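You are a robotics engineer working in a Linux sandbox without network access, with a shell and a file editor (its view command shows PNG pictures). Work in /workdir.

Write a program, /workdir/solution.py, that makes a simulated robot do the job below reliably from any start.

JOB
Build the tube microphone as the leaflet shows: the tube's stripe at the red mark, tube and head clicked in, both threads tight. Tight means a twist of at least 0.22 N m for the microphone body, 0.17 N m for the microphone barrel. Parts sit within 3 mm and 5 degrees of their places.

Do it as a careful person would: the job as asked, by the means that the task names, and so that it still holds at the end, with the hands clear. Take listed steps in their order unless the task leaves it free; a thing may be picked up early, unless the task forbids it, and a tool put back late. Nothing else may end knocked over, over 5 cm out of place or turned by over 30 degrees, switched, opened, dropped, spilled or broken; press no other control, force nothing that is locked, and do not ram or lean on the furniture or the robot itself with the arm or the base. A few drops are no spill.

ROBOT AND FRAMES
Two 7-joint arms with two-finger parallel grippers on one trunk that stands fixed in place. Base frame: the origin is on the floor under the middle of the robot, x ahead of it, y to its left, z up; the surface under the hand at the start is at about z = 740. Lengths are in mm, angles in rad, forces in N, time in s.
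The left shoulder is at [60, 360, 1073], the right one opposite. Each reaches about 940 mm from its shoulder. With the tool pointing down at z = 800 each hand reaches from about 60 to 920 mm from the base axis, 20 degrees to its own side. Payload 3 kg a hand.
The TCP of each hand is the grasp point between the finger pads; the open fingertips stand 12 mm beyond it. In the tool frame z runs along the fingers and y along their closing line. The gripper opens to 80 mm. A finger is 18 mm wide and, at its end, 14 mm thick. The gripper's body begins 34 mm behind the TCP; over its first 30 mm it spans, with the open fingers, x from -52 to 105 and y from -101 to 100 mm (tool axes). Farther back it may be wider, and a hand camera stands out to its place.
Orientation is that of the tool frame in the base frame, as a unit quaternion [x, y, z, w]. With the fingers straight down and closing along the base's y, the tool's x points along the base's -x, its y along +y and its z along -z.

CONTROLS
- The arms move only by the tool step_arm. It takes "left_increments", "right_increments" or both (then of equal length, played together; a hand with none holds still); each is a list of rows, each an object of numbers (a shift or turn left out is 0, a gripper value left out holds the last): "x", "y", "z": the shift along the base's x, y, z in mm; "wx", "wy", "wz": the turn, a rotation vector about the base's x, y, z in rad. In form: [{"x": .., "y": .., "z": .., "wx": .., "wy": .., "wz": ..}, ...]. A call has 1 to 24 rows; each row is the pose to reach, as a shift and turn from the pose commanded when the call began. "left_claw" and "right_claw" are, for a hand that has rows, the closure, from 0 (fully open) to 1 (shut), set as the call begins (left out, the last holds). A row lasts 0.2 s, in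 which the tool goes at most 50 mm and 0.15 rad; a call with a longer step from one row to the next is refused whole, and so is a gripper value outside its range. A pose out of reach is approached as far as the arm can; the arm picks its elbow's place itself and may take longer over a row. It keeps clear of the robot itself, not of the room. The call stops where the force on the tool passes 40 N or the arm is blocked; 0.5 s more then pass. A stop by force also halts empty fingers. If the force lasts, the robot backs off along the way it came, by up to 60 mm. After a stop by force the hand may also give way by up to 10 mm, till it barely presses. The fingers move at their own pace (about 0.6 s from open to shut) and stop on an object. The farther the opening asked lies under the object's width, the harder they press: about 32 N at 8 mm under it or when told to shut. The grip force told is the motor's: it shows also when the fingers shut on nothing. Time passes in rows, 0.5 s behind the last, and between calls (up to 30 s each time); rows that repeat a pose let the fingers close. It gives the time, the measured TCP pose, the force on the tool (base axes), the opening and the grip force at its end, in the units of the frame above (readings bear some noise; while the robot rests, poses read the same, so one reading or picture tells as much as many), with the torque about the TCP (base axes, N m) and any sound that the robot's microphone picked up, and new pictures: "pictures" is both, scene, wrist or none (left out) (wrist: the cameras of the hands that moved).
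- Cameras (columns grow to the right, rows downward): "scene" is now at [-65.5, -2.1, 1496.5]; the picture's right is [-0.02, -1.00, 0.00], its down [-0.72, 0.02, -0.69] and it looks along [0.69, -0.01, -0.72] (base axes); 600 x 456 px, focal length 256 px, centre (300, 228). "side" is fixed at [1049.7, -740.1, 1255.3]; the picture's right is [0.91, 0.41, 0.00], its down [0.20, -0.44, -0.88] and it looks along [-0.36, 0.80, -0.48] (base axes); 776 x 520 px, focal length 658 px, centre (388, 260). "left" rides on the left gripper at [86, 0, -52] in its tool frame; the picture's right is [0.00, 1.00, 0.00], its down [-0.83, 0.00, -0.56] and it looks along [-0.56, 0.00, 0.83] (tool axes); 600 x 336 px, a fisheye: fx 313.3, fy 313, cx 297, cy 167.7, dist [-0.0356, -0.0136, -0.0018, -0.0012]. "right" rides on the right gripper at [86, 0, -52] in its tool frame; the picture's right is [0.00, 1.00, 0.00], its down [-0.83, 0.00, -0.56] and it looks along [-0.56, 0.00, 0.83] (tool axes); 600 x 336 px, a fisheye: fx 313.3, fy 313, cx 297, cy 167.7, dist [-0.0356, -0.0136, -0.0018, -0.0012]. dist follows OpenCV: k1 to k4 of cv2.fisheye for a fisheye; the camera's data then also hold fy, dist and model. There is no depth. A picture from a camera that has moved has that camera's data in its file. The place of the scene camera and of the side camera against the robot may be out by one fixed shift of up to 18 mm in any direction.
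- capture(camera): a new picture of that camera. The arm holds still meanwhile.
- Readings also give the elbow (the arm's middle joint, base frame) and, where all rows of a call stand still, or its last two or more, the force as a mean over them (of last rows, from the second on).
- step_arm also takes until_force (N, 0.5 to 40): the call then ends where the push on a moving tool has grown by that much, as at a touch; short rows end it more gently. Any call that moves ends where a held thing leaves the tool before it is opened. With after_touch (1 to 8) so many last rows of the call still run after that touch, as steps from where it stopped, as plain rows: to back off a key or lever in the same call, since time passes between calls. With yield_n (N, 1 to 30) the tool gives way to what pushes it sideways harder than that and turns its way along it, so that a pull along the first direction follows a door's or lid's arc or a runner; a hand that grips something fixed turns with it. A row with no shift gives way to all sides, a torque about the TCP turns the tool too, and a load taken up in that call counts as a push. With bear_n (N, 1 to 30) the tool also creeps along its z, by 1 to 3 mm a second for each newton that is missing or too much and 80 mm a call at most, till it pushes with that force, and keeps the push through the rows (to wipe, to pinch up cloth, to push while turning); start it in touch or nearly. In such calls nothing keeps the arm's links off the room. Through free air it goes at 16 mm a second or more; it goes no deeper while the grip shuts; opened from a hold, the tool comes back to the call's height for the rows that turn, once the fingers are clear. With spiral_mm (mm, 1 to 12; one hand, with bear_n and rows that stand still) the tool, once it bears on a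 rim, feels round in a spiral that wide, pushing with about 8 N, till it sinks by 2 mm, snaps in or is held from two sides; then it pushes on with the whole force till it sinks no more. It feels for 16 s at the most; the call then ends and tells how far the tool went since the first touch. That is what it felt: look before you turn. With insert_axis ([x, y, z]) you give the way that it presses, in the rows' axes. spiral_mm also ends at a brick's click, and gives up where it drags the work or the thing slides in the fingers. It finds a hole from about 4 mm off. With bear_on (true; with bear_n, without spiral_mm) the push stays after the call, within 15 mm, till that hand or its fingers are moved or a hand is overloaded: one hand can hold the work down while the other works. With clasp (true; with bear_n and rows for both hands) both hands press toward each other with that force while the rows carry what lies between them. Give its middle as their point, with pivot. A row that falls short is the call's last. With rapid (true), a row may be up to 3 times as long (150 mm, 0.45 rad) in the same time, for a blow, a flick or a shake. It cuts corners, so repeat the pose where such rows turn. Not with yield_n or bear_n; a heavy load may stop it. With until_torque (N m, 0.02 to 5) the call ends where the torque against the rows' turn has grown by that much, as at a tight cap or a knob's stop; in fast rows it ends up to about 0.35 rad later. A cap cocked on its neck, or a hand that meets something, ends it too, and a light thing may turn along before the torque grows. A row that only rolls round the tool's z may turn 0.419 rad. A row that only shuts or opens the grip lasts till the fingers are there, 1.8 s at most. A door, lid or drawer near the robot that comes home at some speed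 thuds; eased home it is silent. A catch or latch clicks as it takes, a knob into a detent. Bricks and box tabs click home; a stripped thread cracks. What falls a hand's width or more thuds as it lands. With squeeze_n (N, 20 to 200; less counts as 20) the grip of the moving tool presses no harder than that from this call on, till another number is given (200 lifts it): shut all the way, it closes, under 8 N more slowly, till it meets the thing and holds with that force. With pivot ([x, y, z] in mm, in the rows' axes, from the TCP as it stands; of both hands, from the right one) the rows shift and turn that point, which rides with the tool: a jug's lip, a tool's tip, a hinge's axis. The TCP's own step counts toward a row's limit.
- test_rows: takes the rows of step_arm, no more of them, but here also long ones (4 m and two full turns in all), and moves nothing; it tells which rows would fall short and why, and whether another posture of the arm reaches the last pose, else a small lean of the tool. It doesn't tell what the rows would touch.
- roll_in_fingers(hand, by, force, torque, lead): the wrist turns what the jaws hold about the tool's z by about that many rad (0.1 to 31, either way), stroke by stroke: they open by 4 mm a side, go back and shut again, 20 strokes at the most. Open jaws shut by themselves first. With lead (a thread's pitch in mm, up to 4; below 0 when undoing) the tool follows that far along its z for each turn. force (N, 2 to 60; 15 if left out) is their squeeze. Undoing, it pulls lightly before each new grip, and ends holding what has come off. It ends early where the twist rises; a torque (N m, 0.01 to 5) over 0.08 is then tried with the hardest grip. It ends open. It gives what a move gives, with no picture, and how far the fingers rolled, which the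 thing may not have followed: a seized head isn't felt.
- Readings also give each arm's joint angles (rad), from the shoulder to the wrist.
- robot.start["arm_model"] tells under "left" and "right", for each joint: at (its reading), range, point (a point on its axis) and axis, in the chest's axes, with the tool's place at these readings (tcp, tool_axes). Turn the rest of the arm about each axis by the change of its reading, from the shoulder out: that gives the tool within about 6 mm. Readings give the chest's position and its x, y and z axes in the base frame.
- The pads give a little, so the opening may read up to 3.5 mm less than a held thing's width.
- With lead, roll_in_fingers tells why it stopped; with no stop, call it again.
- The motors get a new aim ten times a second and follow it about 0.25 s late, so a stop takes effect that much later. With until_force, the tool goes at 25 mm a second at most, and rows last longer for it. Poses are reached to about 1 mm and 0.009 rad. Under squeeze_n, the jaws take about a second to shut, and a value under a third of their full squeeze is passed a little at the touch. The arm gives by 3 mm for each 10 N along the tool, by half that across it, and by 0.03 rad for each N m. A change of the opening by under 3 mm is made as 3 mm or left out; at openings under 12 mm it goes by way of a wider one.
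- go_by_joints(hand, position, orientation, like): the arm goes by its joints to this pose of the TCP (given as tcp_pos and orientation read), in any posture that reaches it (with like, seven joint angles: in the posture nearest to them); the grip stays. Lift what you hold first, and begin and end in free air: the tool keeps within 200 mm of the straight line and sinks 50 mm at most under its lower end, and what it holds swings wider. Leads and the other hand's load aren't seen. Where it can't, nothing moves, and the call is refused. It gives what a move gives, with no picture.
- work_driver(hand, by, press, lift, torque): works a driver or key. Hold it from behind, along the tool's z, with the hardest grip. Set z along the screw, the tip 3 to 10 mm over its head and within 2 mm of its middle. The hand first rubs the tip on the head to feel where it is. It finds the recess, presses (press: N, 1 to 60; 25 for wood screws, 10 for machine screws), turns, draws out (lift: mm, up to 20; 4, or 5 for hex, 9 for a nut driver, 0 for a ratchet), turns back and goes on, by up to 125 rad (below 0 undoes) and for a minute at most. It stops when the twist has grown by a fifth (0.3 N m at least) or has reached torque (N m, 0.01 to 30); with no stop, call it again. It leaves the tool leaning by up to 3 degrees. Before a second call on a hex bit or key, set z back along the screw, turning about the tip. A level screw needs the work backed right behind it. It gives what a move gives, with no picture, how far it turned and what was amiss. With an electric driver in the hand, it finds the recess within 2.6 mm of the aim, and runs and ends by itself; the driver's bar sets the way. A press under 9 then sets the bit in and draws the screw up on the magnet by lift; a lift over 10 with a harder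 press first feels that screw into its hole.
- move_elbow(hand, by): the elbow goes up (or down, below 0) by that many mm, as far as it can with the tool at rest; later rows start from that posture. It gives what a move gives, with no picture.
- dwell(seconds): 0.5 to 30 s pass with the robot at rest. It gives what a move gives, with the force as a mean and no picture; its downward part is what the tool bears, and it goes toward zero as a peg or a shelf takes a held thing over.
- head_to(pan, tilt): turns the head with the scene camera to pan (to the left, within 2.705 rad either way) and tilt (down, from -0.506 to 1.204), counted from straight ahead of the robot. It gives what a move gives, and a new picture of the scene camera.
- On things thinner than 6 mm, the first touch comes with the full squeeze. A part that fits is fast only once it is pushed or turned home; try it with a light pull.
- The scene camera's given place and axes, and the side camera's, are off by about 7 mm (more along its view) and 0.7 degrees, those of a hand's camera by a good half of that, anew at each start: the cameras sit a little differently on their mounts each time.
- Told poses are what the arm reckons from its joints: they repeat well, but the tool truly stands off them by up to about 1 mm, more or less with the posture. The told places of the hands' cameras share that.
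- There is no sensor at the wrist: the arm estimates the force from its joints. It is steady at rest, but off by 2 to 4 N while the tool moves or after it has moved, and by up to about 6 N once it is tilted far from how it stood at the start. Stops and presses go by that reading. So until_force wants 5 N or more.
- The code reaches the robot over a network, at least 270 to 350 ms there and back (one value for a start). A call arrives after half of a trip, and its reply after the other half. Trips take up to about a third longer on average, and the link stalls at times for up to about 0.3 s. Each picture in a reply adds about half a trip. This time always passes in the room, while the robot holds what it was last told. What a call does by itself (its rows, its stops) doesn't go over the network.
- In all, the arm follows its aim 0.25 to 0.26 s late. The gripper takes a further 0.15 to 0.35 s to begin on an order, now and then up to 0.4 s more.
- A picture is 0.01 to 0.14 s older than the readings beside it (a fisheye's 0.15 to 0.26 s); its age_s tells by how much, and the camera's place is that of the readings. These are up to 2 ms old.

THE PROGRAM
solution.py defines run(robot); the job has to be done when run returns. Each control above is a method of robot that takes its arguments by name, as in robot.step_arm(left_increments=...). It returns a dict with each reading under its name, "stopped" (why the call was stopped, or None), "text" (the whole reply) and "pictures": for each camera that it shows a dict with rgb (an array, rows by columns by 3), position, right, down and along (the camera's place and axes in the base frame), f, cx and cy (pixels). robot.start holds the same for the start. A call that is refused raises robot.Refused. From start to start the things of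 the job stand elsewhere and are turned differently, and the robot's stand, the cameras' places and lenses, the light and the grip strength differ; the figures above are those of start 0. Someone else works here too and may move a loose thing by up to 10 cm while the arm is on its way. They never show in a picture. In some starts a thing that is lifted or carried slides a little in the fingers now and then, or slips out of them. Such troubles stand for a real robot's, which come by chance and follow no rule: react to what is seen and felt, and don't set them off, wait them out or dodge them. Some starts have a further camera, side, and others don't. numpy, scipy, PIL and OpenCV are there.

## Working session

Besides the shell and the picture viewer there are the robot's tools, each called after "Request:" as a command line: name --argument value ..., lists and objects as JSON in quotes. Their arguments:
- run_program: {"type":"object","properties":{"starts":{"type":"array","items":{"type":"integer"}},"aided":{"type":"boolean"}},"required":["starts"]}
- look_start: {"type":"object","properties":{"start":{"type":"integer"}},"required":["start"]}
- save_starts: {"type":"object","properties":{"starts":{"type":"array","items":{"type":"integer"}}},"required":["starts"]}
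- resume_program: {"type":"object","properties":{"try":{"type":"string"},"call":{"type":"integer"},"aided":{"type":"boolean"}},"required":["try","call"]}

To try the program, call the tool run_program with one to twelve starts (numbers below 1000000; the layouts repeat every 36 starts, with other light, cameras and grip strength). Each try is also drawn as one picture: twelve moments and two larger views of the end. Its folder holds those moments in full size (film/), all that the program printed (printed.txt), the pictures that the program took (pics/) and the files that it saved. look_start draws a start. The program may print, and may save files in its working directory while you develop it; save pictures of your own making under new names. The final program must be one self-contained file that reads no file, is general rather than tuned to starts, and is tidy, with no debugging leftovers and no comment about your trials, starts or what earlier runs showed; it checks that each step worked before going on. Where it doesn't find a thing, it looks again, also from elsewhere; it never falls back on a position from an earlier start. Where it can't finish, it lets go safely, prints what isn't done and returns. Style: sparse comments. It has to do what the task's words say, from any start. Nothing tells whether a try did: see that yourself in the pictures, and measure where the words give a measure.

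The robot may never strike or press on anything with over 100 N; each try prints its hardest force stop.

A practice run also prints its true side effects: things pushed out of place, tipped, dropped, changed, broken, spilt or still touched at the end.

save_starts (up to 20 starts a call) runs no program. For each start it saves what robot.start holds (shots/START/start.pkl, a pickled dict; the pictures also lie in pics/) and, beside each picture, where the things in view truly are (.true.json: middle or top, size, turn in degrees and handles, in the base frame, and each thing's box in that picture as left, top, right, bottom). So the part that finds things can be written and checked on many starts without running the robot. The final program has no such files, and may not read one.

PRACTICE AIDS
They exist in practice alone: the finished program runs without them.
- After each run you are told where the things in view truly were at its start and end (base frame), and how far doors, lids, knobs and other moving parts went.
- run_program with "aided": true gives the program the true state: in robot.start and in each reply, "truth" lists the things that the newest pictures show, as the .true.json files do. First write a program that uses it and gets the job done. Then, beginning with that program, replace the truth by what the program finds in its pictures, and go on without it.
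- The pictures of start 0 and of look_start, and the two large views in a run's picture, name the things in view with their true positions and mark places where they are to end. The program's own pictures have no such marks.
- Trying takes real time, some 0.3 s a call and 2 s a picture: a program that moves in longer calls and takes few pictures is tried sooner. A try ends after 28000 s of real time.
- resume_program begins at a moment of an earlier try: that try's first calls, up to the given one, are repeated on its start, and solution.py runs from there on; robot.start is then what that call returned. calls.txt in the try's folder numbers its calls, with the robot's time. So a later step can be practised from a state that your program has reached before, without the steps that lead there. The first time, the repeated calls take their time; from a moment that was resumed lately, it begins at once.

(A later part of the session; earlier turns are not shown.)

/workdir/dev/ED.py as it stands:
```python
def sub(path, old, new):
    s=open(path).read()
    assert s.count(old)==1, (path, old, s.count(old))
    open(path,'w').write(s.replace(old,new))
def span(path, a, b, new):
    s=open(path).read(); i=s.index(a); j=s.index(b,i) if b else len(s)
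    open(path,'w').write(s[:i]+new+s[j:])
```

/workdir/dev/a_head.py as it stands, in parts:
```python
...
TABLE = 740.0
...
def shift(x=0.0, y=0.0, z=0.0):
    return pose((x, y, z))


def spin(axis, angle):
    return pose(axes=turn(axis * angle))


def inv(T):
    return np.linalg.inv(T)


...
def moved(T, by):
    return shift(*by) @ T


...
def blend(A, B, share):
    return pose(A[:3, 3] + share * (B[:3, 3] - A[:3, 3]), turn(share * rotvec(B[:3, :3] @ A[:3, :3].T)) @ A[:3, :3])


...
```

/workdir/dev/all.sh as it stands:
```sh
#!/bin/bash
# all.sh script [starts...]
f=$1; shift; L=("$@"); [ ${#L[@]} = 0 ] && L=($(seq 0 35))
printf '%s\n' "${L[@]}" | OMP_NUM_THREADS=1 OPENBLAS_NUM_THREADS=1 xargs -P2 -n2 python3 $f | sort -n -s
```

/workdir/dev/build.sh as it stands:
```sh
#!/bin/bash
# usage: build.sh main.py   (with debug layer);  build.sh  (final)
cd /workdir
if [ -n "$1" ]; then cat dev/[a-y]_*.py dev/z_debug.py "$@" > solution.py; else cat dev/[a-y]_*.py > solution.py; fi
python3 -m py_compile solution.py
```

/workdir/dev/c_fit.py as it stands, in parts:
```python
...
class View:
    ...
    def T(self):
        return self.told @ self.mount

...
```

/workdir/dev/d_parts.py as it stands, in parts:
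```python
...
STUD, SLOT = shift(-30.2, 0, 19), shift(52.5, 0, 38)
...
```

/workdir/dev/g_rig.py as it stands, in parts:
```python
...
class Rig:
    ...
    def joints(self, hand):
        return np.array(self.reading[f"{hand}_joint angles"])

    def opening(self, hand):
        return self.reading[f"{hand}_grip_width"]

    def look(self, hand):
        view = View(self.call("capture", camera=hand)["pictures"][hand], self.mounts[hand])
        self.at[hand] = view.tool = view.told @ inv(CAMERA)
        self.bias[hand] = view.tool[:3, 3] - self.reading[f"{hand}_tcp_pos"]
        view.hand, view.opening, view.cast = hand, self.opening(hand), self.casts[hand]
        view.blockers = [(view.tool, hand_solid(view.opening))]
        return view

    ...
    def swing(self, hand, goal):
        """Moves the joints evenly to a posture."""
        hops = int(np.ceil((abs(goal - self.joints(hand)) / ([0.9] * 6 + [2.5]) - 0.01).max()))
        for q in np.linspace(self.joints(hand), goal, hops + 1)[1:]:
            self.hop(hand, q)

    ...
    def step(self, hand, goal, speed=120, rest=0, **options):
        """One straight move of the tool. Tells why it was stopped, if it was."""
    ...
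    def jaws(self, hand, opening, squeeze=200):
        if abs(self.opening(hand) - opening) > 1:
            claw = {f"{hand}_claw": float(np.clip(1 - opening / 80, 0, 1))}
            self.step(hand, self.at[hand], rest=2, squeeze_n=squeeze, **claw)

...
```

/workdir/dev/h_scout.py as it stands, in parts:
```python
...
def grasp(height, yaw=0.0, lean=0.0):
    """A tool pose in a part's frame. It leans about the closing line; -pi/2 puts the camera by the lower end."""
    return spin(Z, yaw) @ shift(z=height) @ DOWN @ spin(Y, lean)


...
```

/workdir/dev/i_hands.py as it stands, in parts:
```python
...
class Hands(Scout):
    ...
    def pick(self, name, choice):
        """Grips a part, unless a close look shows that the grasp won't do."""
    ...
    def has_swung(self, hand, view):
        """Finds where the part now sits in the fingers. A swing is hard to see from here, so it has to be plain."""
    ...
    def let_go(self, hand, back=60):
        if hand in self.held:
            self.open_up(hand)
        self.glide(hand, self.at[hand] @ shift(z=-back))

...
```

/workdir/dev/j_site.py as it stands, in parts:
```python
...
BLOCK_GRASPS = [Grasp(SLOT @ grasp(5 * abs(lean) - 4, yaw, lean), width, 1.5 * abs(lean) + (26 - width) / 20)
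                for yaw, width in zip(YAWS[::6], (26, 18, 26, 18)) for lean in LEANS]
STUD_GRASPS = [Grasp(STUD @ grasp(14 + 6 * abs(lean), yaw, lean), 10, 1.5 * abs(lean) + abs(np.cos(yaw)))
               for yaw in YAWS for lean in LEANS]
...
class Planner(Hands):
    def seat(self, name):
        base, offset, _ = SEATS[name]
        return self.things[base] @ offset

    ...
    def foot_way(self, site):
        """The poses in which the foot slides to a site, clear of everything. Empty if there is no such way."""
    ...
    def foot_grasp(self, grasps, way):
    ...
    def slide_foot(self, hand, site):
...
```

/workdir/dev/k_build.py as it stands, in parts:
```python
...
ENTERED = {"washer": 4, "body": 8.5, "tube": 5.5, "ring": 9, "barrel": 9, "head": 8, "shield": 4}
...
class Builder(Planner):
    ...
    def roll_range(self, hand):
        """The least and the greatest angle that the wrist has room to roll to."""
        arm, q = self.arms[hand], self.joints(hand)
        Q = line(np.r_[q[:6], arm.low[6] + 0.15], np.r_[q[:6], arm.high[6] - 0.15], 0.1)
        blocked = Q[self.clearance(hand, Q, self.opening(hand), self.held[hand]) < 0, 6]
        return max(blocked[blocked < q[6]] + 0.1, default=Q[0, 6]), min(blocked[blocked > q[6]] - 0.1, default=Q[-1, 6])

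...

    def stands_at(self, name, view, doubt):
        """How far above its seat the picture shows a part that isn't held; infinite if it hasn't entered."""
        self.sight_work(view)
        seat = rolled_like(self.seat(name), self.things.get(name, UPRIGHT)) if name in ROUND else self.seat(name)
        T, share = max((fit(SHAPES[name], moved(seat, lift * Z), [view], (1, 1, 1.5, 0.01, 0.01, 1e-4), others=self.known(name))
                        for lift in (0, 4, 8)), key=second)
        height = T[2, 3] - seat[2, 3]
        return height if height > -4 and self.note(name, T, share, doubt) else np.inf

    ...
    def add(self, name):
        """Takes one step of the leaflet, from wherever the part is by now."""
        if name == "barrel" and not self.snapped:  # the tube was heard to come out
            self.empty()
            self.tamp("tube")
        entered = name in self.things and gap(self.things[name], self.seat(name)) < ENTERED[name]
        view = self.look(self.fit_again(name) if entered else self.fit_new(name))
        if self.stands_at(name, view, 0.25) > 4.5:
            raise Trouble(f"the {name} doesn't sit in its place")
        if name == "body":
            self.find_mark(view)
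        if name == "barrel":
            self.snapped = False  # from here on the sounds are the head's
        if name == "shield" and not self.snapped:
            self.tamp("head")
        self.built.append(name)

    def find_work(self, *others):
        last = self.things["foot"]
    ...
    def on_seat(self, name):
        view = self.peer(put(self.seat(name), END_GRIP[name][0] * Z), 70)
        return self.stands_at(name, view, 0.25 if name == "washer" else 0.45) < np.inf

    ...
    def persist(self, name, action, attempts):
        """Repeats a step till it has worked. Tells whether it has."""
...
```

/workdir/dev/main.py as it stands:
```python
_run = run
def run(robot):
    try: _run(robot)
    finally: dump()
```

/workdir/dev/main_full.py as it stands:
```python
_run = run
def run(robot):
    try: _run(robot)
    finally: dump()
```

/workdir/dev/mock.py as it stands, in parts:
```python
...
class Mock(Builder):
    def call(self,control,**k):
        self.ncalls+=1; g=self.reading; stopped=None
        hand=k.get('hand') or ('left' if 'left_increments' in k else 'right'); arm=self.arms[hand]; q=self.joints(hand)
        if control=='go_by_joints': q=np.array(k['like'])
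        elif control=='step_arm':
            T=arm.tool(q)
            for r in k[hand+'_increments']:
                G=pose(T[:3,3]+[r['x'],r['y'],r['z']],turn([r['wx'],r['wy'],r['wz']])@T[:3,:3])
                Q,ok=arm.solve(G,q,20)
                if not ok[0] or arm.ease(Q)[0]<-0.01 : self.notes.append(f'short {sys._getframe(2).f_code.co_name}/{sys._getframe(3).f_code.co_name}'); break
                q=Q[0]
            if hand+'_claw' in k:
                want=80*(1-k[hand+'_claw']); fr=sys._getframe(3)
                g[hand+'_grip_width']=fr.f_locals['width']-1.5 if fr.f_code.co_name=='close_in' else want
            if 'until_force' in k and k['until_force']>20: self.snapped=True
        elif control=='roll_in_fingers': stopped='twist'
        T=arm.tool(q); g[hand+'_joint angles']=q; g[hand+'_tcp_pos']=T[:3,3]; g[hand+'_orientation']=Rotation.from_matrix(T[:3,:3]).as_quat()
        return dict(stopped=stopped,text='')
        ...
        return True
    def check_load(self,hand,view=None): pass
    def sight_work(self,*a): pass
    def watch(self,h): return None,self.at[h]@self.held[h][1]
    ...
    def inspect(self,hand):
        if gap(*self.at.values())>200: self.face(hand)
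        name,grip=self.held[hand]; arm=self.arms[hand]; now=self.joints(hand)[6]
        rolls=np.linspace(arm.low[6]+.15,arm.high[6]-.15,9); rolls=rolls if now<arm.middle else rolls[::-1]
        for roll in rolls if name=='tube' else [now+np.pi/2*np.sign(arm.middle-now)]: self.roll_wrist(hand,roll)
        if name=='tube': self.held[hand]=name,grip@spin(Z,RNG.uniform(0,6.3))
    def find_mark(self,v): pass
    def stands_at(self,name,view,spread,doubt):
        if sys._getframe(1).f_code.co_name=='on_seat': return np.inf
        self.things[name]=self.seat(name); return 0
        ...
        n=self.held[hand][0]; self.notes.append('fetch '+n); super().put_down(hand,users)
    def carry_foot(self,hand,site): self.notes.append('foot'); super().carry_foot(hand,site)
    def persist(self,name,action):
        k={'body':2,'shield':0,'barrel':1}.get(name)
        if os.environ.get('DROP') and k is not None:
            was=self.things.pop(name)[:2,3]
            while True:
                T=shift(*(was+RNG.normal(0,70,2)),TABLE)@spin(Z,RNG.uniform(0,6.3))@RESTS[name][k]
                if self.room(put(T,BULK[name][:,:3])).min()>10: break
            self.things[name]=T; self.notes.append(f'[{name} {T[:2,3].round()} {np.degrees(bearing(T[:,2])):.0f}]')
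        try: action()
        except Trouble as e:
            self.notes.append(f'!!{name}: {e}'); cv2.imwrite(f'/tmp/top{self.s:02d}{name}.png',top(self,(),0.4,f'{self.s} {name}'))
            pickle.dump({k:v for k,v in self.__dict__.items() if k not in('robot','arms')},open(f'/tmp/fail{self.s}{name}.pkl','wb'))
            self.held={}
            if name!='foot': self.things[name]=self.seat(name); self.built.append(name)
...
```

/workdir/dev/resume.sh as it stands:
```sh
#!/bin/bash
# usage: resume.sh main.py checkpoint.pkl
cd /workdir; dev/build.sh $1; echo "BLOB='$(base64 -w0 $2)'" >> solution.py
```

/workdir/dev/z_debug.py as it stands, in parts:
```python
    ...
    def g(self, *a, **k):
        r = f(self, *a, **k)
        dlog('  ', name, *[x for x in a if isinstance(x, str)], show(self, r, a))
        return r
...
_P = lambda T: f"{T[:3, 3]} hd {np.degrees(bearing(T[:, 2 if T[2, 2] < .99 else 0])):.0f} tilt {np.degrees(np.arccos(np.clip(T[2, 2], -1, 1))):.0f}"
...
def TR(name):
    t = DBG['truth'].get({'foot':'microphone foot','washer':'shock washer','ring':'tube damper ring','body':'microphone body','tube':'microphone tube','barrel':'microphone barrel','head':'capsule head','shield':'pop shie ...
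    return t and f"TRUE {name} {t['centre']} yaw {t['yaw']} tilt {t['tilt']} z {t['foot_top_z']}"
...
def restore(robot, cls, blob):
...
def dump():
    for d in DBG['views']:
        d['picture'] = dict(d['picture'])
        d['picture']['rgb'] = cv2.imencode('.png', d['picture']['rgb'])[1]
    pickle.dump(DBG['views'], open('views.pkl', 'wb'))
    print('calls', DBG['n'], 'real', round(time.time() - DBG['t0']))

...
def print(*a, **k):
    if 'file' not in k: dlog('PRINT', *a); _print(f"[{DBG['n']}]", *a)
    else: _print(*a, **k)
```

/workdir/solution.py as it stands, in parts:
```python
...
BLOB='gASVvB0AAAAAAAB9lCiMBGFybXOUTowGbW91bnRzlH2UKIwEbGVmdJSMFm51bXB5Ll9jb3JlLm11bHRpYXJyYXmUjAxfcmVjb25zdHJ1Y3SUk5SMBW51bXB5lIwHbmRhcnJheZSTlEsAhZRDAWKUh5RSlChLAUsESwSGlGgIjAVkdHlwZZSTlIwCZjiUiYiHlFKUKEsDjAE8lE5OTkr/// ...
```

```bash
cd /workdir/dev; python3 - <<'E'
from ED import *
f='k_build.py'
sub(f,'def stands_at(self, name, view, doubt):','def stands_at(self, name, view):')
sub(f,'''        height = T[2, 3] - seat[2, 3]
''','''        height, doubt = T[2, 3] - seat[2, 3], 0.52 if name in ("body", "ring", "barrel") else 0.38
''')
sub(f,'''        if self.stands_at(name, view, 0.25) > 4.5:
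''','''        if self.stands_at(name, view) > (ENTERED[name] if entered else 4.5):  # driven home twice, touch outweighs sight
''')
sub(f,'''self.stands_at(name, view, 0.25 if name == "washer" else 0.45) < np.inf''','''self.stands_at(name, view) < np.inf''')
f='mock.py'
sub(f,"                g[hand+'_grip_width']=fr.f_locals['width']-1.5 if fr.f_code.co_name=='close_in' else want","                g[hand+'_grip_width']=fr.f_locals['width']-1.5 if fr.f_code.co_name=='close_in' else want; g[hand+'_finger_force']=30*(fr.f_code.co_name=='close_in')")
sub(f,"def check_load(self,hand,view=None): pass","def has_swung(self,hand,view): return False")
sub(f,"def sight_work(self,*a): pass","def sight_work(self,*a,**k): pass")
sub(f,"def stands_at(self,name,view,spread,doubt):","def stands_at(self,name,view):")
sub(f,"def carry_foot(self,hand,site): self.notes.append('foot'); super().carry_foot(hand,site)","def slide_foot(self,hand,site): self.notes.append('foot by '+('stud' if self.widths[hand]<12 else f'block{self.widths[hand]:.0f}')); super().slide_foot(hand,site)")
sub(f,"def persist(self,name,action):","def persist(self,name,action,n):")
sub(f,"self.built.append(name)\n","self.built.append(name)\n        return True\n")
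span(f,"        name,grip=self.held[hand]; arm=self.arms[hand]; now","        if name=='tube': self.held","""        name,grip=self.held[hand]; now=self.joints(hand)[6]
        near,far=sorted(self.roll_range(hand),key=lambda e:abs(e-now))
        if abs(far-near)<5: self.notes.append(f'roll {name} {abs(far-near):.1f}')
        for roll in np.linspace(near,far,9) if name=='tube' else [np.clip(far,now-np.pi/2,now+np.pi/2)]: self.swing(hand,np.r_[self.joints(hand)[:6],roll])
""")
E
sed -i 's/for lift in (0, 4, 8)), key=second)/for lift in range(0, int(ENTERED[name]) + 1, 4)), key=second)/' k_build.py
time python3 mock.py 9 0; (./all.sh mock.py > /tmp/mock.txt 2>&1 &) ; ./resume.sh dev/main_full.py runs/022_start153/cp_29_foot.pkl; ls ../runs/022_start153 ../runs/022_start147 | grep cp_
```

```text
 9 16 261 foot by block24
 0 19 289 foot by block24 | fetch head
cp_114_washer.pkl
cp_143_body.pkl
cp_180_tube.pkl
cp_246_ring.pkl
cp_26_foot.pkl
cp_271_barrel.pkl
cp_336_head.pkl
cp_391_shield.pkl
cp_29_foot.pkl
real	0m35.404s
user	0m38.250s
sys	0m0.264s
```

```bash
cd /workdir/dev; cat > main_r.py <<'E'
def run(robot):
    job = restore(robot, Builder, BLOB)
    try:
        job.persist("foot", job.place_foot, 2)
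    finally:
        dump()
E
./resume.sh dev/main_r.py runs/022_start153/cp_29_foot.pkl
```

```text
(no output)
```

Request:
resume_program --try "022_start153" --call 29 --aided true

```text
start 153: the program ran to its end; ended at 217 s after 75 calls; force stops 0; side effects: none; picture: runs/032_start153/film.png
truly, at the start (base frame, mm): microphone foot middle [768.0, 1.0, 762.0], turned -86.0 degrees; shock washer middle [677.0, -182.0, 747.0], turned 158.0 degrees; tube damper ring middle [754.0, -157.0, 746.0], turned -82.0 degrees; pop shield middle [590.0, 332.0, 852.0], turned 90.0 degrees; microphone body middle [542.0, -41.0, 764.0], turned 86.0 degrees; microphone tube middle [801.0, 160.0, 756.0], turned -35.0 degrees; microphone barrel middle [593.0, -328.0, 766.0], turned 76.0 degrees; capsule head middle [748.0, 295.0, 765.0], turned -139.0 degrees; leaflet middle [368.0, -16.0, 873.0], turned 89.0 degrees; drum head middle [440.0, -655.0, 809.0], turned -90.0 degrees
truly, at the end (base frame, mm): microphone foot middle [663.0, 37.0, 762.0], turned -145.0 degrees; shock washer middle [677.0, -182.0, 747.0], turned 158.0 degrees; tube damper ring middle [754.0, -157.0, 746.0], turned -82.0 degrees; pop shield middle [590.0, 332.0, 852.0], turned 90.0 degrees; microphone body middle [542.0, -41.0, 764.0], turned 86.0 degrees; microphone tube middle [801.0, 160.0, 756.0], turned -35.0 degrees; microphone barrel middle [593.0, -328.0, 766.0], turned 76.0 degrees; capsule head middle [748.0, 295.0, 765.0], turned -139.0 degrees
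[75] Trouble with the foot: the foot has slipped out of the fingers.
[104] calls 104 real 175
```

```bash
cd /workdir/dev; sed -E 's/ +/ /g' $(ls -d ../runs/*start153 | tail -1)/log.txt | cut -c1-230
```

```text
[29] CHECKPOINT foot
[29] choose ring right w39 cost 0.00
[29] choose barrel right w52 cost 0.00
[29] choose body left w52 cost 0.00
[29] choose tube left w33 cost 0.00
[29] choose head left w23 cost 0.15
[29] choose washer right w43 cost 0.00
[29] choose shield left w10 cost 0.00
[29] choose washer right w43 cost 0.00
[29] choose body left w52 cost 0.00
[29] choose tube left w33 cost 0.00
[29] choose ring right w39 cost 0.00
[29] choose barrel right w52 cost 0.00
[29] choose head left w23 cost 0.15
[29] foot_move [767.29 1.75 740. ] hd -85 tilt 0 -> [680. 20. 740.] hd -85 tilt 0 right 0.00
[30] t88 go_by_joints left {} -> [ 668.4 416.1 1078.3] F [-0.2 -0.1 -0.1] M [ 0.2 -0.01 -0.25] w 79.9 0.0 
[31] t91 go_by_joints left {} -> [ 400.5 519.6 1129.8] F [-0.2 -0.5 0.7] M [ 0.18 -0.06 -0.16] w 79.9 0.0 
[32] t93 step_arm right [0. 0. 0. 0. 0. 0.] {'right_claw': 0.47} -> [ 400.4 -520.5 1129.9] F [-1. 1.2 1. ] M [-0.22 -0.21 0.22] w 42.2 0.0 
[33] t97 go_by_joints right {} -> [ 680.4 -369.4 1077.4] F [-1.6 1.7 0.5] M [-0.27 -0.26 0.14] w 42.2 0.1 
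[34] t99 go_by_joints right {} -> [771.3 -51.2 853.3] F [-0.3 1.6 1.7] M [-0.35 -0.2 0.08] w 42.2 0.0 
[35] t99 capture right {} -> [771.3 -51.2 853.3] F [-0.3 1.6 1.7] M [-0.35 -0.2 0.08] w 42.2 0.0 
[35] fit group <lambda> 0.78 at [766.73 2.69 739.55] moved [-0.98 -0.49 -0.45] [-0. -0. -0.15]
[35] sight_work [766.73 2.69 739.55] hd -86 tilt 0 TRUE foot [768.0, 1.0, 762.0] yaw -86.0 tilt 0 z [740.0, 785.0]
[36] t102 step_arm right [-0.19 1.67 -1.06 -0. 0. -0. ] {} -> [771.6 -49.5 853.3] F [0.2 0.5 1.2] M [-0.2 -0.12 0.1 ] w 42.2 0.1 
[37] t103 step_arm right [ -0. -0. -40. 0. 0. 0.] {} -> [771.6 -48.6 813.3] F [ 0.2 1. -0.4] M [-0.25 -0.17 0.2 ] w 42.2 0.1 
[38] t103 capture right {} -> [771.6 -48.6 813.3] F [ 0.2 1. -0.4] M [-0.25 -0.17 0.2 ] w 42.2 0.1 
[38] fit group <lambda> 0.60 at [767.07 3.74 739.71] moved [-1.02 0.42 -0.29] [ 0. 0. -0.3]
[38] sight_work [767.07 3.74 739.71] hd -86 tilt 0 TRUE foot [768.0, 1.0, 762.0] yaw -86.0 tilt 0 z [740.0, 785.0]
[39] t105 step_arm right [-0.37 0.1 0.47 -0. -0. -0. ] {} -> [771.5 -48.7 813.2] F [ 0.1 1. -0.4] M [-0.26 -0.16 0.19] w 42.2 0.0 
[40] t106 step_arm right [0. 0. 0. 0. 0. 0.] {} -> [771.5 -48.7 813.2] F [ 0.2 1.2 -0.5] M [-0.28 -0.16 0.2 ] w 42.2 0.1 
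[41] t107 step_arm right [ 0. 0. -15. 0. 0. 0.] {} -> [770.9 -48.3 798.9] F [-0.4 0.8 0.8] M [-0.07 -0.27 -0.01] w 42.2 0.0 
[42] t109 step_arm right [ 0. 0. -25. 0. 0. 0.] {'until_force': 12} -> [770.9 -48.8 773.1] F [-0.1 0.3 -0.9] M [-0.08 -0.07 0.19] w 42.2 0.0 
[43] t111 step_arm right [0. 0. 0. 0. 0. 0.] {'right_claw': 0.82} -> [771.3 -48.8 773.5] F [ 1.2 0.4 -0.1] M [-0.11 -0.11 0.22] w 25.9 28.8 
[44] t112 step_arm right [-8.67 1.63 3.03 -0. 0. 0. ] {} -> [764.2 -50.1 773.3] F [ 8.9 -0.7 -1. ] M [-0.02 -0.25 -0.49] w 26.3 29.5 
[45] t113 step_arm right [-8.67 1.63 0.03 -0. 0. 0. ] {} -> [755.6 -49.4 773.3] F [ 7.1 -3.4 -1.4] M [-0.09 -0.22 -0.5 ] w 26.6 29.1 
[46] t114 step_arm right [-8.67 1.63 0.03 -0. 0. 0. ] {} -> [746.2 -47.7 772.8] F [ 6.2 -3.3 -0.8] M [-0.01 -0.31 -0.6 ] w 26.6 29.1 
[47] t115 step_arm right [-8.67 1.63 0.03 -0. 0. 0. ] {} -> [738.1 -46.6 772.9] F [ 7.5 -2.6 -1.1] M [ 0.02 -0.21 -0.49] w 27.4 28.1 
[48] t117 step_arm right [-8.67 1.63 0.03 -0. 0. 0. ] {} -> [729.8 -44.9 772.9] F [ 8.3 -3. 0.5] M [-0.39 0.09 -0.36] w 27.4 29.4 
[49] t118 step_arm right [-8.67 1.63 0.03 -0. 0. 0. ] {} -> [721.2 -43.3 773.2] F [ 8.9 -3.7 1.1] M [ 0. 0.41 -0.48] w 27.8 29.1 
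[50] t119 step_arm right [-8.67 1.63 0.03 -0. 0. 0. ] {} -> [712.1 -41.1 773.1] F [ 8.2 -2.7 -1.2] M [-0.15 0.03 -0.27] w 28.1 29.7 
[51] t120 step_arm right [-8.67 1.63 0.03 -0. 0. 0. ] {} -> [704. -40. 773.2] F [ 7.4 -4.3 -0.3] M [-0.06 0.14 -0.62] w 28.5 29.0 
[52] t121 step_arm right [-8.67 1.63 0.03 -0. 0. 0. ] {} -> [694.7 -37.9 773.4] F [ 5.9 -2.8 0.1] M [-0.35 0.02 -0.36] w 28.9 28.8 
[53] t122 step_arm right [-8.67 1.63 0.03 -0. 0. 0. ] {} -> [685.5 -36.1 773.6] F [ 6.9 -3.1 -1.2] M [-0.16 -0.32 -0.35] w 28.9 29.0 
[54] t124 step_arm right [0. 0. 0. 0. 0. 0.] {'right_claw': 0.48} -> [685.3 -35.6 773.7] F [ 0.1 0.3 -0.8] M [-0.16 -0.04 0.01] w 41.8 0.1 
[55] t126 step_arm right [ 0. -0. 60. 0. 0. 0.] {} -> [684.1 -32.6 836.6] F [0.1 2.2 1.2] M [-0.36 -0.19 -0.06] w 41.8 0.0 
[56] t126 capture right {} -> [684.1 -32.6 836.6] F [0.1 2.2 1.2] M [-0.36 -0.19 -0.06] w 41.8 0.0 
[56] fit group <lambda> 0.21 at [681.32 16.91 739.99] moved [ 3.19 1.07 -0.01] [-0. 0. -0.29]
[56] sight_work [695.83 9.35 739.75] hd -102 tilt 0 TRUE foot [696.0, 7.0, 762.0] yaw -102.0 tilt 0 z [740.0, 785.0]
[56] choose ring right w39 cost 0.00
[56] choose barrel right w52 cost 0.00
[56] choose body right w52 cost 0.00
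[56] choose tube left w33 cost 0.00
[56] choose head left w23 cost 0.15
[56] choose washer right w43 cost 0.00
[56] choose shield left w10 cost 0.00
[56] choose washer None
[56] choose washer left w43 cost 0.45
[56] choose body left w52 cost 0.00
[56] choose tube None
[56] choose ring None
[56] choose ring None
[56] choose barrel right w52 cost 0.00
[56] choose head None
[56] choose shield left w10 cost 0.00
[56] choose washer right w43 cost 0.00
[56] choose body right w52 cost 0.00
[56] choose tube left w33 cost 0.00
[56] choose ring right w39 cost 0.00
[56] choose barrel right w52 cost 0.00
[56] choose head left w23 cost 0.15
[56] foot_move [695.83 9.35 739.75] hd -102 tilt 0 -> [680. 20. 740.] hd 138 tilt 0 right 0.00
[57] t139 go_by_joints right {} -> [685. -41.9 853.7] F [0.3 0.4 0.3] M [-0.07 -0.07 0.03] w 41.8 0.1 
[58] t139 capture right {} -> [685. -41.9 853.7] F [0.3 0.4 0.3] M [-0.07 -0.07 0.03] w 41.8 0.1 
[58] fit group <lambda> 0.65 at [695.96 9.23 739.47] moved [ 0.09 0.15 -0.53] [-0. 0. 0.28]
[58] sight_work [695.96 9.23 739.47] hd -101 tilt 0 TRUE foot [696.0, 7.0, 762.0] yaw -102.0 tilt 0 z [740.0, 785.0]
[59] t141 step_arm right [ 0.53 0.01 -0.12 0. -0. 0. ] {} -> [685. -42.1 853.6] F [0.2 0.4 0.2] M [-0.08 -0.08 0.02] w 41.8 0.0 
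[60] t143 step_arm right [ -0. 0. -40. 0. 0. 0.] {} -> [685.5 -42.1 814.3] F [-0.9 1. 0.2] M [-0.04 -0.06 0.12] w 41.8 0.1 
[61] t143 capture right {} -> [685.5 -42.1 814.3] F [-0.9 1. 0.2] M [-0.04 -0.06 0.12] w 41.8 0.1 
[61] fit group <lambda> 0.63 at [696.05 10.5 739.63] moved [-1.27 -0.17 -0.37] [ 0. 0. -0.3]
[61] sight_work [696.05 10.5 739.63] hd -102 tilt 0 TRUE foot [696.0, 7.0, 762.0] yaw -102.0 tilt 0 z [740.0, 785.0]
[62] t145 step_arm right [ 0.11 1.03 0.03 0. -0. -0. ] {} -> [685.5 -41.1 813.8] F [-0.8 0.2 0.4] M [ 0.04 -0.08 0.08] w 41.8 0.0 
[63] t146 step_arm right [0. 0. 0. 0. 0. 0.] {} -> [685.5 -41.2 813.7] F [-0.8 0.1 0.5] M [ 0.04 -0.09 0.08] w 41.8 0.0 
[64] t147 step_arm right [ 0. 0. -15. 0. 0. 0.] {} -> [686.1 -40.8 799.4] F [-0.8 0.8 0.4] M [-0.14 -0.07 0.09] w 41.8 0.2 
[65] t149 step_arm right [ 0. 0. -25. 0. 0. 0.] {'until_force': 12} -> [685.6 -41.1 774. ] F [-0.2 0.8 1.3] M [-0.14 -0.08 0.2 ] w 41.8 0.1 
[66] t151 step_arm right [0. 0. 0. 0. 0. 0.] {'right_claw': 0.82} -> [685.8 -41.1 774.1] F [0.8 0.3 1.1] M [-0.1 -0.2 0.17] w 25.9 28.6 
[67] t152 step_arm right [-12.06 4.3 3.04 -0. 0. -0.21] {} -> [672.8 -38.2 773. ] F [ 0.3 -2.9 0. ] M [-0.31 0. 0.58] w 27.0 28.9 
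[68] t153 step_arm right [-11.13 6.4 0.04 -0. 0. -0.21] {} -> [662.6 -31.5 773.5] F [-2.2 -2. -1.4] M [-0.05 -0.42 0.4 ] w 28.1 28.6 
[69] t154 step_arm right [-9.79 8.26 0.04 -0. 0. -0.21] {} -> [652.6 -21.7 773.6] F [ 0.1 -1.2 -2.7] M [-0.12 -0.09 0.18] w 28.9 28.9 
[70] t156 step_arm right [-8.09 9.8 0.04 -0. 0. -0.21] {} -> [644.6 -13. 773.6] F [-1. -0.7 -3.6] M [-0.28 -0.29 0.48] w 29.6 28.8 
[71] t157 step_arm right [-6.11 10.96 0.04 -0. 0. -0.21] {} -> [638.5 -1.9 773.6] F [-2.4 -3. -3. ] M [ 0.05 -0.15 0.4 ] w 29.6 28.9 
[72] t159 step_arm right [-3.93 11.67 0.04 -0. 0. -0.21] {} -> [639.7 8.1 780.8] F [-0.1 -1.6 0.2] M [ 0.04 -0.16 0.12] w 14.1 0.1 stopped in row 2 (right hand): the held thing left the tool; 
[73] t161 step_arm right [0. 0. 0. 0. 0. 0.] {'right_claw': 0.48} -> [638. 7.7 779.3] F [-0.4 0.5 0.1] M [-0.04 -0.03 0.18] w 42.2 0.0 
[74] t162 step_arm right [-1.06 -0.42 59.99 0. 0. 0. ] {} -> [636.9 6.5 838.3] F [-0.7 3.5 -1.6] M [-0.65 -0.24 0.08] w 42.2 0.1 
[75] t163 step_arm right [ 1.74 1.18 2.49 0. -0. -0. ] {} -> [638.6 8.1 841.4] F [-1. 0.5 -0.3] M [-0.38 -0.26 0.09] w 42.2 0.1 
[75] PRINT Trouble with the foot: the foot has slipped out of the fingers.
[76] t165 step_arm right [-0.88 -0.35 49.99 0. 0. 0. ] {} -> [637.6 8.1 891.1] F [-1.5 -0.2 -1. ] M [ 0. -0.3 0.14] w 42.2 0.0 
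[77] t167 go_by_joints right {} -> [ 610.6 -321.9 1059.1] F [0.3 0.8 0.2] M [-0.26 -0.06 0.08] w 42.2 0.0 
[78] t169 go_by_joints right {} -> [ 399.7 -520.8 1129.9] F [-0.9 -0.1 0.4] M [-0.08 -0.31 -0.01] w 42.2 0.0 
[79] t171 go_by_joints left {} -> [ 441.1 454.6 1032.4] F [-1.7 -1.5 1. ] M [ 0.24 -0.02 -0.12] w 79.9 0.1 
[80] t174 go_by_joints left {} -> [458.6 408.9 983.4] F [-0.9 0. 1. ] M [ 0.06 -0.12 -0.11] w 79.9 0.0 
[81] t176 go_by_joints left {} -> [ 490. 336.1 1080.7] F [-0.5 0.5 0.4] M [ 0.01 0.19 -0.26] w 79.9 0.1 
[82] t176 capture left {} -> [ 490. 336.1 1080.7] F [-0.5 0.5 0.4] M [ 0.01 0.19 -0.26] w 79.9 0.1 
[83] t179 go_by_joints left {} -> [ 508.7 255.7 1006.4] F [-1.9 1.5 1.3] M [ 0.05 -0.05 -0.17] w 79.9 0.1 
[84] t181 go_by_joints left {} -> [ 509.2 148.8 1004.1] F [-0.9 0.2 -0.1] M [ 0.22 -0.16 0.11] w 79.9 0.0 
[85] t183 go_by_joints left {} -> [ 490.7 39.8 1080.3] F [-1.2 0.4 0.7] M [ 0.16 -0.04 -0.21] w 79.9 0.1 
[86] t183 capture left {} -> [ 490.7 39.8 1080.3] F [-1.2 0.4 0.7] M [ 0.16 -0.04 -0.21] w 79.9 0.1 
[87] t187 go_by_joints left {} -> [ 611. 58.5 1055.9] F [-1.2 0.5 -0.4] M [-0.14 -0.1 -0.06] w 79.9 0.1 
[88] t190 go_by_joints left {} -> [ 685. 39.7 1070.2] F [-0.1 0.2 -0.8] M [ 0.14 0.16 -0.05] w 79.9 0.0 
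[89] t190 capture left {} -> [ 685. 39.7 1070.2] F [-0.1 0.2 -0.8] M [ 0.14 0.16 -0.05] w 79.9 0.0 
[90] t193 go_by_joints left {} -> [ 684.6 336.1 1070. ] F [ 0.4 -1.7 -0.7] M [ 0.29 -0.12 0.04] w 79.9 0.1 
[91] t193 capture left {} -> [ 684.6 336.1 1070. ] F [ 0.4 -1.7 -0.7] M [ 0.29 -0.12 0.04] w 79.9 0.1 
[92] t196 go_by_joints left {} -> [ 563.5 456.9 1105.6] F [ 1.2 -0.8 0.1] M [ 0.19 0.22 -0.09] w 79.9 0.1 
[93] t198 go_by_joints left {} -> [ 400.7 519.8 1130. ] F [-0.1 0. -0.9] M [ 0.16 0.01 -0.13] w 79.9 0.0 
[94] t200 go_by_joints right {} -> [ 491. -335.3 1080. ] F [0.5 1.6 1.7] M [-0.24 -0.1 0.25] w 42.2 0.1 
[95] t200 capture right {} -> [ 491. -335.3 1080. ] F [0.5 1.6 1.7] M [-0.24 -0.1 0.25] w 42.2 0.1 
[96] t203 go_by_joints right {} -> [ 515.4 -194.4 1075.8] F [ 1. 1.4 -0.9] M [-0.16 -0.01 0.09] w 42.2 0.0 
[97] t205 go_by_joints right {} -> [ 490.6 -39.4 1079.5] F [0.4 0.8 1.2] M [-0.18 -0.14 0.26] w 42.2 0.0 
[98] t205 capture right {} -> [ 490.6 -39.4 1079.5] F [0.4 0.8 1.2] M [-0.18 -0.14 0.26] w 42.2 0.0 
[99] t209 go_by_joints right {} -> [ 611.9 -63.9 1056.3] F [ 0. -0.2 0. ] M [-0.16 -0.05 0.14] w 42.2 0.0 
[100] t212 go_by_joints right {} -> [ 684.7 -39.6 1069.7] F [-0.3 0.7 0.6] M [-0.2 -0.14 0.05] w 42.2 0.1 
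[101] t212 capture right {} -> [ 684.7 -39.6 1069.7] F [-0.3 0.7 0.6] M [-0.2 -0.14 0.05] w 42.2 0.1 
[102] t214 go_by_joints right {} -> [ 703.2 -191. 1068.6] F [-1.6 0.2 0.1] M [-0.22 -0.22 0.08] w 42.2 0.0 
[103] t216 go_by_joints right {} -> [ 685.3 -335.5 1069.5] F [-1.3 0.3 -0.9] M [-0.15 -0.23 0.15] w 42.2 0.1 
[104] t216 capture right {} -> [ 685.3 -335.5 1069.5] F [-1.3 0.3 -0.9] M [-0.15 -0.23 0.15] w 42.2 0.1 
[104] best foot q 0.63 [662.5 38.16 740. ] hd -145 tilt 0
[104] choose ring right w39 cost 0.00
[104] choose barrel right w52 cost 0.00
[104] choose body left w52 cost 0.00
[104] choose tube left w33 cost 0.15
[104] choose head left w23 cost 0.15
[104] choose washer right w43 cost 0.00
[104] choose shield left w10 cost 0.00
[104] choose washer right w43 cost 0.00
[104] choose body right w52 cost 0.00
[104] choose tube left w33 cost 0.00
[104] choose ring right w39 cost 0.00
[104] choose barrel right w52 cost 0.00
[104] choose head left w23 cost 0.15
[104] foot_move None
[104] DONE foot True TRUE foot [663.0, 37.0, 762.0] yaw -145.0 tilt 0 z [740.0, 785.0]
[104] PRINT calls 104 real 175
```

```bash
cd /workdir/dev; cat /tmp/mock.txt; cat > main_r.py <<'E'
def run(robot):
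    job = restore(robot, Builder, BLOB); self = job
    try:
        here = self.things["foot"]
        site = shift(680, 20, TABLE) @ spin(Z, np.radians(150))
        way = self.foot_way(site)
        c = self.foot_grasp(BLOCK_GRASPS, way); hand = c.hand
        for lift, speed, back in ((10, 100, 0), (10, 100, 1), (16, 100, 0), (16, 100, 1)):
            goal = here if back else site
            c = self.foot_grasp(BLOCK_GRASPS, self.foot_way(goal)); hand = c.hand
            self.pick("foot", c)
            G = inv(self.held[hand][1]); start = self.at[hand]
            try:
                self.step(hand, moved(start, lift * Z))
                for k in (0.5, 1): self.step(hand, moved(blend(start, goal @ G, k), lift * Z), speed)
                self.step(hand, goal @ G)
            except Trouble as e: print(e)
            self.held.pop(hand, None); self.things["foot"] = goal
            self.jaws(hand, 42); self.let_go(hand)
            self.sight_work(self.look(hand), pivot=SLOT)
            print(lift, _P(goal), TR("foot"))
    finally:
        dump()
E
./resume.sh dev/main_r.py runs/022_start153/cp_29_foot.pkl
```

```text
(no output)
```

Request:
resume_program --try "022_start153" --call 29 --aided true

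```text
start 153: the program ran to its end; ended at 210 s after 70 calls; force stops 0; side effects: none; picture: runs/033_start153/film.png
truly, at the start (base frame, mm): microphone foot middle [768.0, 1.0, 762.0], turned -86.0 degrees; shock washer middle [677.0, -182.0, 747.0], turned 158.0 degrees; tube damper ring middle [754.0, -157.0, 746.0], turned -82.0 degrees; pop shield middle [590.0, 332.0, 852.0], turned 90.0 degrees; microphone body middle [542.0, -41.0, 764.0], turned 86.0 degrees; microphone tube middle [801.0, 160.0, 756.0], turned -35.0 degrees; microphone barrel middle [593.0, -328.0, 766.0], turned 76.0 degrees; capsule head middle [748.0, 295.0, 765.0], turned -139.0 degrees; leaflet middle [368.0, -16.0, 873.0], turned 89.0 degrees; drum head middle [440.0, -655.0, 809.0], turned -90.0 degrees
truly, at the end (base frame, mm): microphone foot middle [773.0, -5.0, 762.0], turned -88.0 degrees; shock washer middle [677.0, -182.0, 747.0], turned 158.0 degrees; tube damper ring middle [754.0, -157.0, 746.0], turned -82.0 degrees; pop shield middle [590.0, 332.0, 852.0], turned 90.0 degrees; microphone body middle [542.0, -41.0, 764.0], turned 86.0 degrees; microphone tube middle [801.0, 160.0, 756.0], turned -35.0 degrees; microphone barrel middle [593.0, -328.0, 766.0], turned 76.0 degrees; capsule head middle [748.0, 295.0, 765.0], turned -139.0 degrees; leaflet middle [368.0, -16.0, 873.0], turned 89.0 degrees
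[46] the foot has slipped out of the fingers
[49] 10 [680.  20. 740.] hd 150 tilt 0 TRUE foot [693.0, 53.0, 762.0] yaw -163.0 tilt 0 z [740.0, 785.0]
[66] 10 [767.29   1.75 740.  ] hd -85 tilt 0 TRUE foot [770.0, -1.0, 762.0] yaw -86.0 tilt 0 z [740.0, 785.0]
[79] the foot has slipped out of the fingers
[82] 16 [680.  20. 740.] hd 150 tilt 0 TRUE foot [684.0, 50.0, 762.0] yaw -177.0 tilt 0 z [740.0, 785.0]
[99] 16 [767.29   1.75 740.  ] hd -85 tilt 0 TRUE foot [773.0, -5.0, 762.0] yaw -88.0 tilt 0 z [740.0, 785.0]
[99] calls 99 real 119
```

```bash
cd /workdir/dev; sed -E 's/ +/ /g' $(ls -d ../runs/*start153 | tail -1)/log.txt | grep -E "w (1|2|3)[0-9]\.|PRINT" | cut -c1-200
```

```text
[43] t108 step_arm right [0. 0. 0. 0. 0. 0.] {'right_claw': 0.82} -> [771. -47. 773.7] F [1.4 1.6 0.8] M [-0.22 -0.1 0.15] w 25.9 29.0 
[44] t109 step_arm right [ 0. 0. 10. 0. 0. 0.] {} -> [769.5 -47.1 775.4] F [ 0.4 2.4 -14.8] M [-0.33 -0.22 -0.02] w 25.9 28.8 
[45] t112 step_arm right [-68.11 47.36 0.08 -0. 0. -1.08] {} -> [702.6 1.1 782.9] F [ 0.9 3. -14.4] M [-0.08 -0.25 0.36] w 28.5 28.8 
[46] t115 step_arm right [-68.11 47.36 0.08 -0. 0. -1.08] {} -> [658.5 32.4 791.1] F [-6.8 0.3 17. ] M [-0.12 0.08 0.14] w 14.1 0.1 stopped in row 8 (right hand): the held thing left the tool; 
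[46] PRINT the foot has slipped out of the fingers
[49] PRINT 10 [680. 20. 740.] hd 150 tilt 0 TRUE foot [693.0, 53.0, 762.0] yaw -163.0 tilt 0 z [740.0, 785.0]
[59] t141 step_arm right [0. 0. 0. 0. 0. 0.] {'right_claw': 0.82} -> [644.2 39.1 773.9] F [-0.5 -0.2 0.2] M [-0.13 -0.1 0.23] w 25.9 28.6 
[60] t142 step_arm right [ 0. 0. 10. 0. 0. 0.] {} -> [642.9 38. 775.8] F [ 1.4 2.8 -12.8] M [-0.3 0.06 0.31] w 25.9 28.9 
[61] t144 step_arm right [ 63.89 -44.86 0.09 -0. 0. 0.68] {} -> [708.8 -5.6 783.8] F [ 1.5 1.8 -12.7] M [-0.31 -0.18 -0.01] w 25.9 29.0 
[62] t146 step_arm right [ 63.89 -44.86 0.09 -0. 0. 0.68] {} -> [772.2 -49.5 783.6] F [ 1.7 4.2 -13. ] M [-0.21 -0.03 -0.34] w 26.3 29.3 
[63] t147 step_arm right [ 0. 0. -10. -0. -0. 0.] {} -> [773.2 -50.3 781.7] F [-4. 0.3 1.2] M [-0.07 -0.2 -0.23] w 25.9 29.4 
[66] PRINT 10 [767.29 1.75 740. ] hd -85 tilt 0 TRUE foot [770.0, -1.0, 762.0] yaw -86.0 tilt 0 z [740.0, 785.0]
[76] t166 step_arm right [0. 0. 0. 0. 0. 0.] {'right_claw': 0.82} -> [772.8 -49.7 773.3] F [0.3 1. 0.8] M [-0.39 0.02 0.31] w 25.9 29.1 
[77] t167 step_arm right [ 0. 0. 16. 0. 0. 0.] {} -> [771.3 -49.6 781.9] F [ 1.1 3.4 -15.1] M [-0.47 0.06 -0.16] w 25.9 28.9 
[78] t169 step_arm right [-68.99 48.07 0.16 0. -0. -1.08] {} -> [703.4 -0.8 786.2] F [ 1.5 4.4 -16.8] M [-0.18 -0.24 0.31] w 28.9 29.4 
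[79] t172 step_arm right [-68.99 48.07 0.16 0. -0. -1.08] {} -> [635.2 46. 791.1] F [-0.8 0. 0.2] M [-0.15 -0.33 0.16] w 14.1 0.0 stopped in row 9 (right hand): the held thing left the tool; 
[79] PRINT the foot has slipped out of the fingers
[82] PRINT 16 [680. 20. 740.] hd 150 tilt 0 TRUE foot [684.0, 50.0, 762.0] yaw -177.0 tilt 0 z [740.0, 785.0]
[92] t198 step_arm right [0. 0. 0. 0. 0. 0.] {'right_claw': 0.82} -> [633.3 48.1 774. ] F [-0.6 1. -0.3] M [-0.35 0. 0.09] w 25.9 28.9 
[93] t199 step_arm right [ 0. 0. 16. 0. 0. 0.] {} -> [633.4 47.2 788.3] F [ 1. -0.3 -14.5] M [-0.14 0.14 -0.06] w 25.9 29.5 
[94] t201 step_arm right [ 69.27 -49.46 0.05 -0. 0. 0.8 ] {} -> [704. -3.1 790.3] F [ -0.6 -3.6 -10.6] M [-0.14 -0.17 -0.3 ] w 26.3 29.0 
[95] t204 step_arm right [ 69.27 -49.46 0.05 -0. 0. 0.8 ] {} -> [772.1 -50.1 789.7] F [ 3.4 2.6 -13.3] M [-0.02 0. -0.23] w 26.6 28.9 
[96] t205 step_arm right [ 0. -0. -16. -0. 0. -0.] {} -> [773.6 -52.8 781.2] F [-0.5 -2.8 1. ] M [-0.24 0.21 -0.29] w 26.3 28.3 
[99] PRINT 16 [767.29 1.75 740. ] hd -85 tilt 0 TRUE foot [773.0, -5.0, 762.0] yaw -88.0 tilt 0 z [740.0, 785.0]
[99] PRINT calls 99 real 119
```

```bash
sleep 120; cat /tmp/mock.txt
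```

```text
 0 19 284 foot by block24 | fetch head
 1 15 265 foot by block24
 2 13 241 
 3 17 254 foot by block24
 4 17 272 foot by block24
 5 14 252 fetch head
 6 14 235 
 7 13 227 
 8 13 233 
 9 16 259 foot by block24
10 12 246 
11 14 234 
12 16 274 fetch head
13 13 231 
14 12 235 
15 44 348 foot by block24 | foot by stud | fetch washer | fetch tube | fetch head
16 36 341 foot by block24 | fetch washer | fetch ring | fetch head
17 13 252 
18 16 262 foot by block24
19 19 276 foot by block24 | fetch barrel
20 18 269 foot by block24
21 16 215 foot by block24 | !!tube: no hand can take the tube
22 14 212 !!tube: no hand can take the tube | fetch head
23 19 249 
24 27 233 fetch barrel | !!shield: no hand can take the shield
25 13 258 fetch head
26 28 272 fetch barrel | fetch head
27 14 240 
28 12 230 
29 17 265 foot by block24
30 19 308 foot by block24 | fetch tube | fetch head
31 17 260 foot by block24
32 21 326 foot by block24 | fetch body | fetch tube | fetch head
33 14 234 
34 15 245 fetch tube
35 16 263 foot by block24
```

```bash
cd /workdir/dev; cat > main_r.py <<'E'
def run(robot):
    job = restore(robot, Builder, BLOB); self = job
    def drag(grasps, handle, end, tag):
        here = self.things["foot"]
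        goal = end(here @ handle) @ inv(handle)
        c = self.foot_grasp(grasps, [here, here, goal]); hand = c.hand
        self.pick("foot", c)
        G = inv(self.held[hand][1])
        try: self.step(hand, goal @ G, 60)
        except Trouble as e: print(e)
        r = self.reading; w = self.opening(hand) - self.widths[hand]
        self.held.pop(hand, None); self.things["foot"] = goal
        self.jaws(hand, c.opening); self.let_go(hand)
        self.sight_work(self.look(hand), pivot=handle)
        print(tag, 'from', _P(here), 'to', _P(goal), 'got', _P(self.things["foot"]), 'dw', round(w, 1), c.grasp.width)
    try:
        drag(STUD_GRASPS, STUD, lambda T: T @ shift(y=-90), "stud side")
        for L, s in ((200, 1), (200, -1), (130, 1), (130, -1), (90, 1), (90, -1)):
            drag(BLOCK_GRASPS, SLOT, lambda T: T @ spin(Z, s * 35 / L) @ shift(y=70 * s) @ spin(Z, s * 35 / L), f"L{L}")
        for s in (1, -1):
            drag(BLOCK_GRASPS, SLOT, lambda T: T @ shift(y=70 * s), f"Linf")
    finally:
        dump()
E
./resume.sh dev/main_r.py runs/022_start153/cp_29_foot.pkl
```

```text
(no output)
```

Request:
resume_program --try "022_start153" --call 29 --aided true

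```text
start 153: the program crashed; ended at 104 s after 15 calls; force stops 0; side effects: none; picture: runs/034_start153/film.png
truly, at the start (base frame, mm): microphone foot middle [768.0, 1.0, 762.0], turned -86.0 degrees; shock washer middle [677.0, -182.0, 747.0], turned 158.0 degrees; tube damper ring middle [754.0, -157.0, 746.0], turned -82.0 degrees; pop shield middle [590.0, 332.0, 852.0], turned 90.0 degrees; microphone body middle [542.0, -41.0, 764.0], turned 86.0 degrees; microphone tube middle [801.0, 160.0, 756.0], turned -35.0 degrees; microphone barrel middle [593.0, -328.0, 766.0], turned 76.0 degrees; capsule head middle [748.0, 295.0, 765.0], turned -139.0 degrees; leaflet middle [368.0, -16.0, 873.0], turned 89.0 degrees; drum head middle [440.0, -655.0, 809.0], turned -90.0 degrees
truly, at the end (base frame, mm): microphone foot middle [745.0, 1.0, 762.0], turned -75.0 degrees; shock washer middle [677.0, -182.0, 747.0], turned 158.0 degrees; tube damper ring middle [754.0, -157.0, 746.0], turned -82.0 degrees; pop shield middle [590.0, 332.0, 852.0], turned 90.0 degrees; microphone body middle [542.0, -41.0, 764.0], turned 86.0 degrees; microphone tube middle [801.0, 160.0, 756.0], turned -35.0 degrees; microphone barrel middle [593.0, -328.0, 766.0], turned 76.0 degrees; capsule head middle [748.0, 295.0, 765.0], turned -139.0 degrees; leaflet middle [368.0, -16.0, 873.0], turned 89.0 degrees; drum head middle [440.0, -655.0, 809.0], turned -90.0 degrees
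[41] the foot has slipped out of the fingers
[44] calls 44 real 23
Traceback (most recent call last):
  File "solution.py", line 1989, in run
    drag(STUD_GRASPS, STUD, lambda T: T @ shift(y=-90), "stud side")
    ~~~~^^^^^^^^^^^^^^^^^^^^^^^^^^^^^^^^^^^^^^^^^^^^^^^^^^^^^^^^^^^^
  File "solution.py", line 1986, in drag
    self.sight_work(self.look(hand), pivot=handle)
    ~~~~~~~~~~~~~~~^^^^^^^^^^^^^^^^^^^^^^^^^^^^^^^
  File "solution.py", line 1920, in g
    r = f(self, *a, **k)
  File "solution.py", line 1132, in sight_work
    raise FootMoved("the foot isn't where it was")
<run_path>.FootMoved: the foot isn't where it was
```

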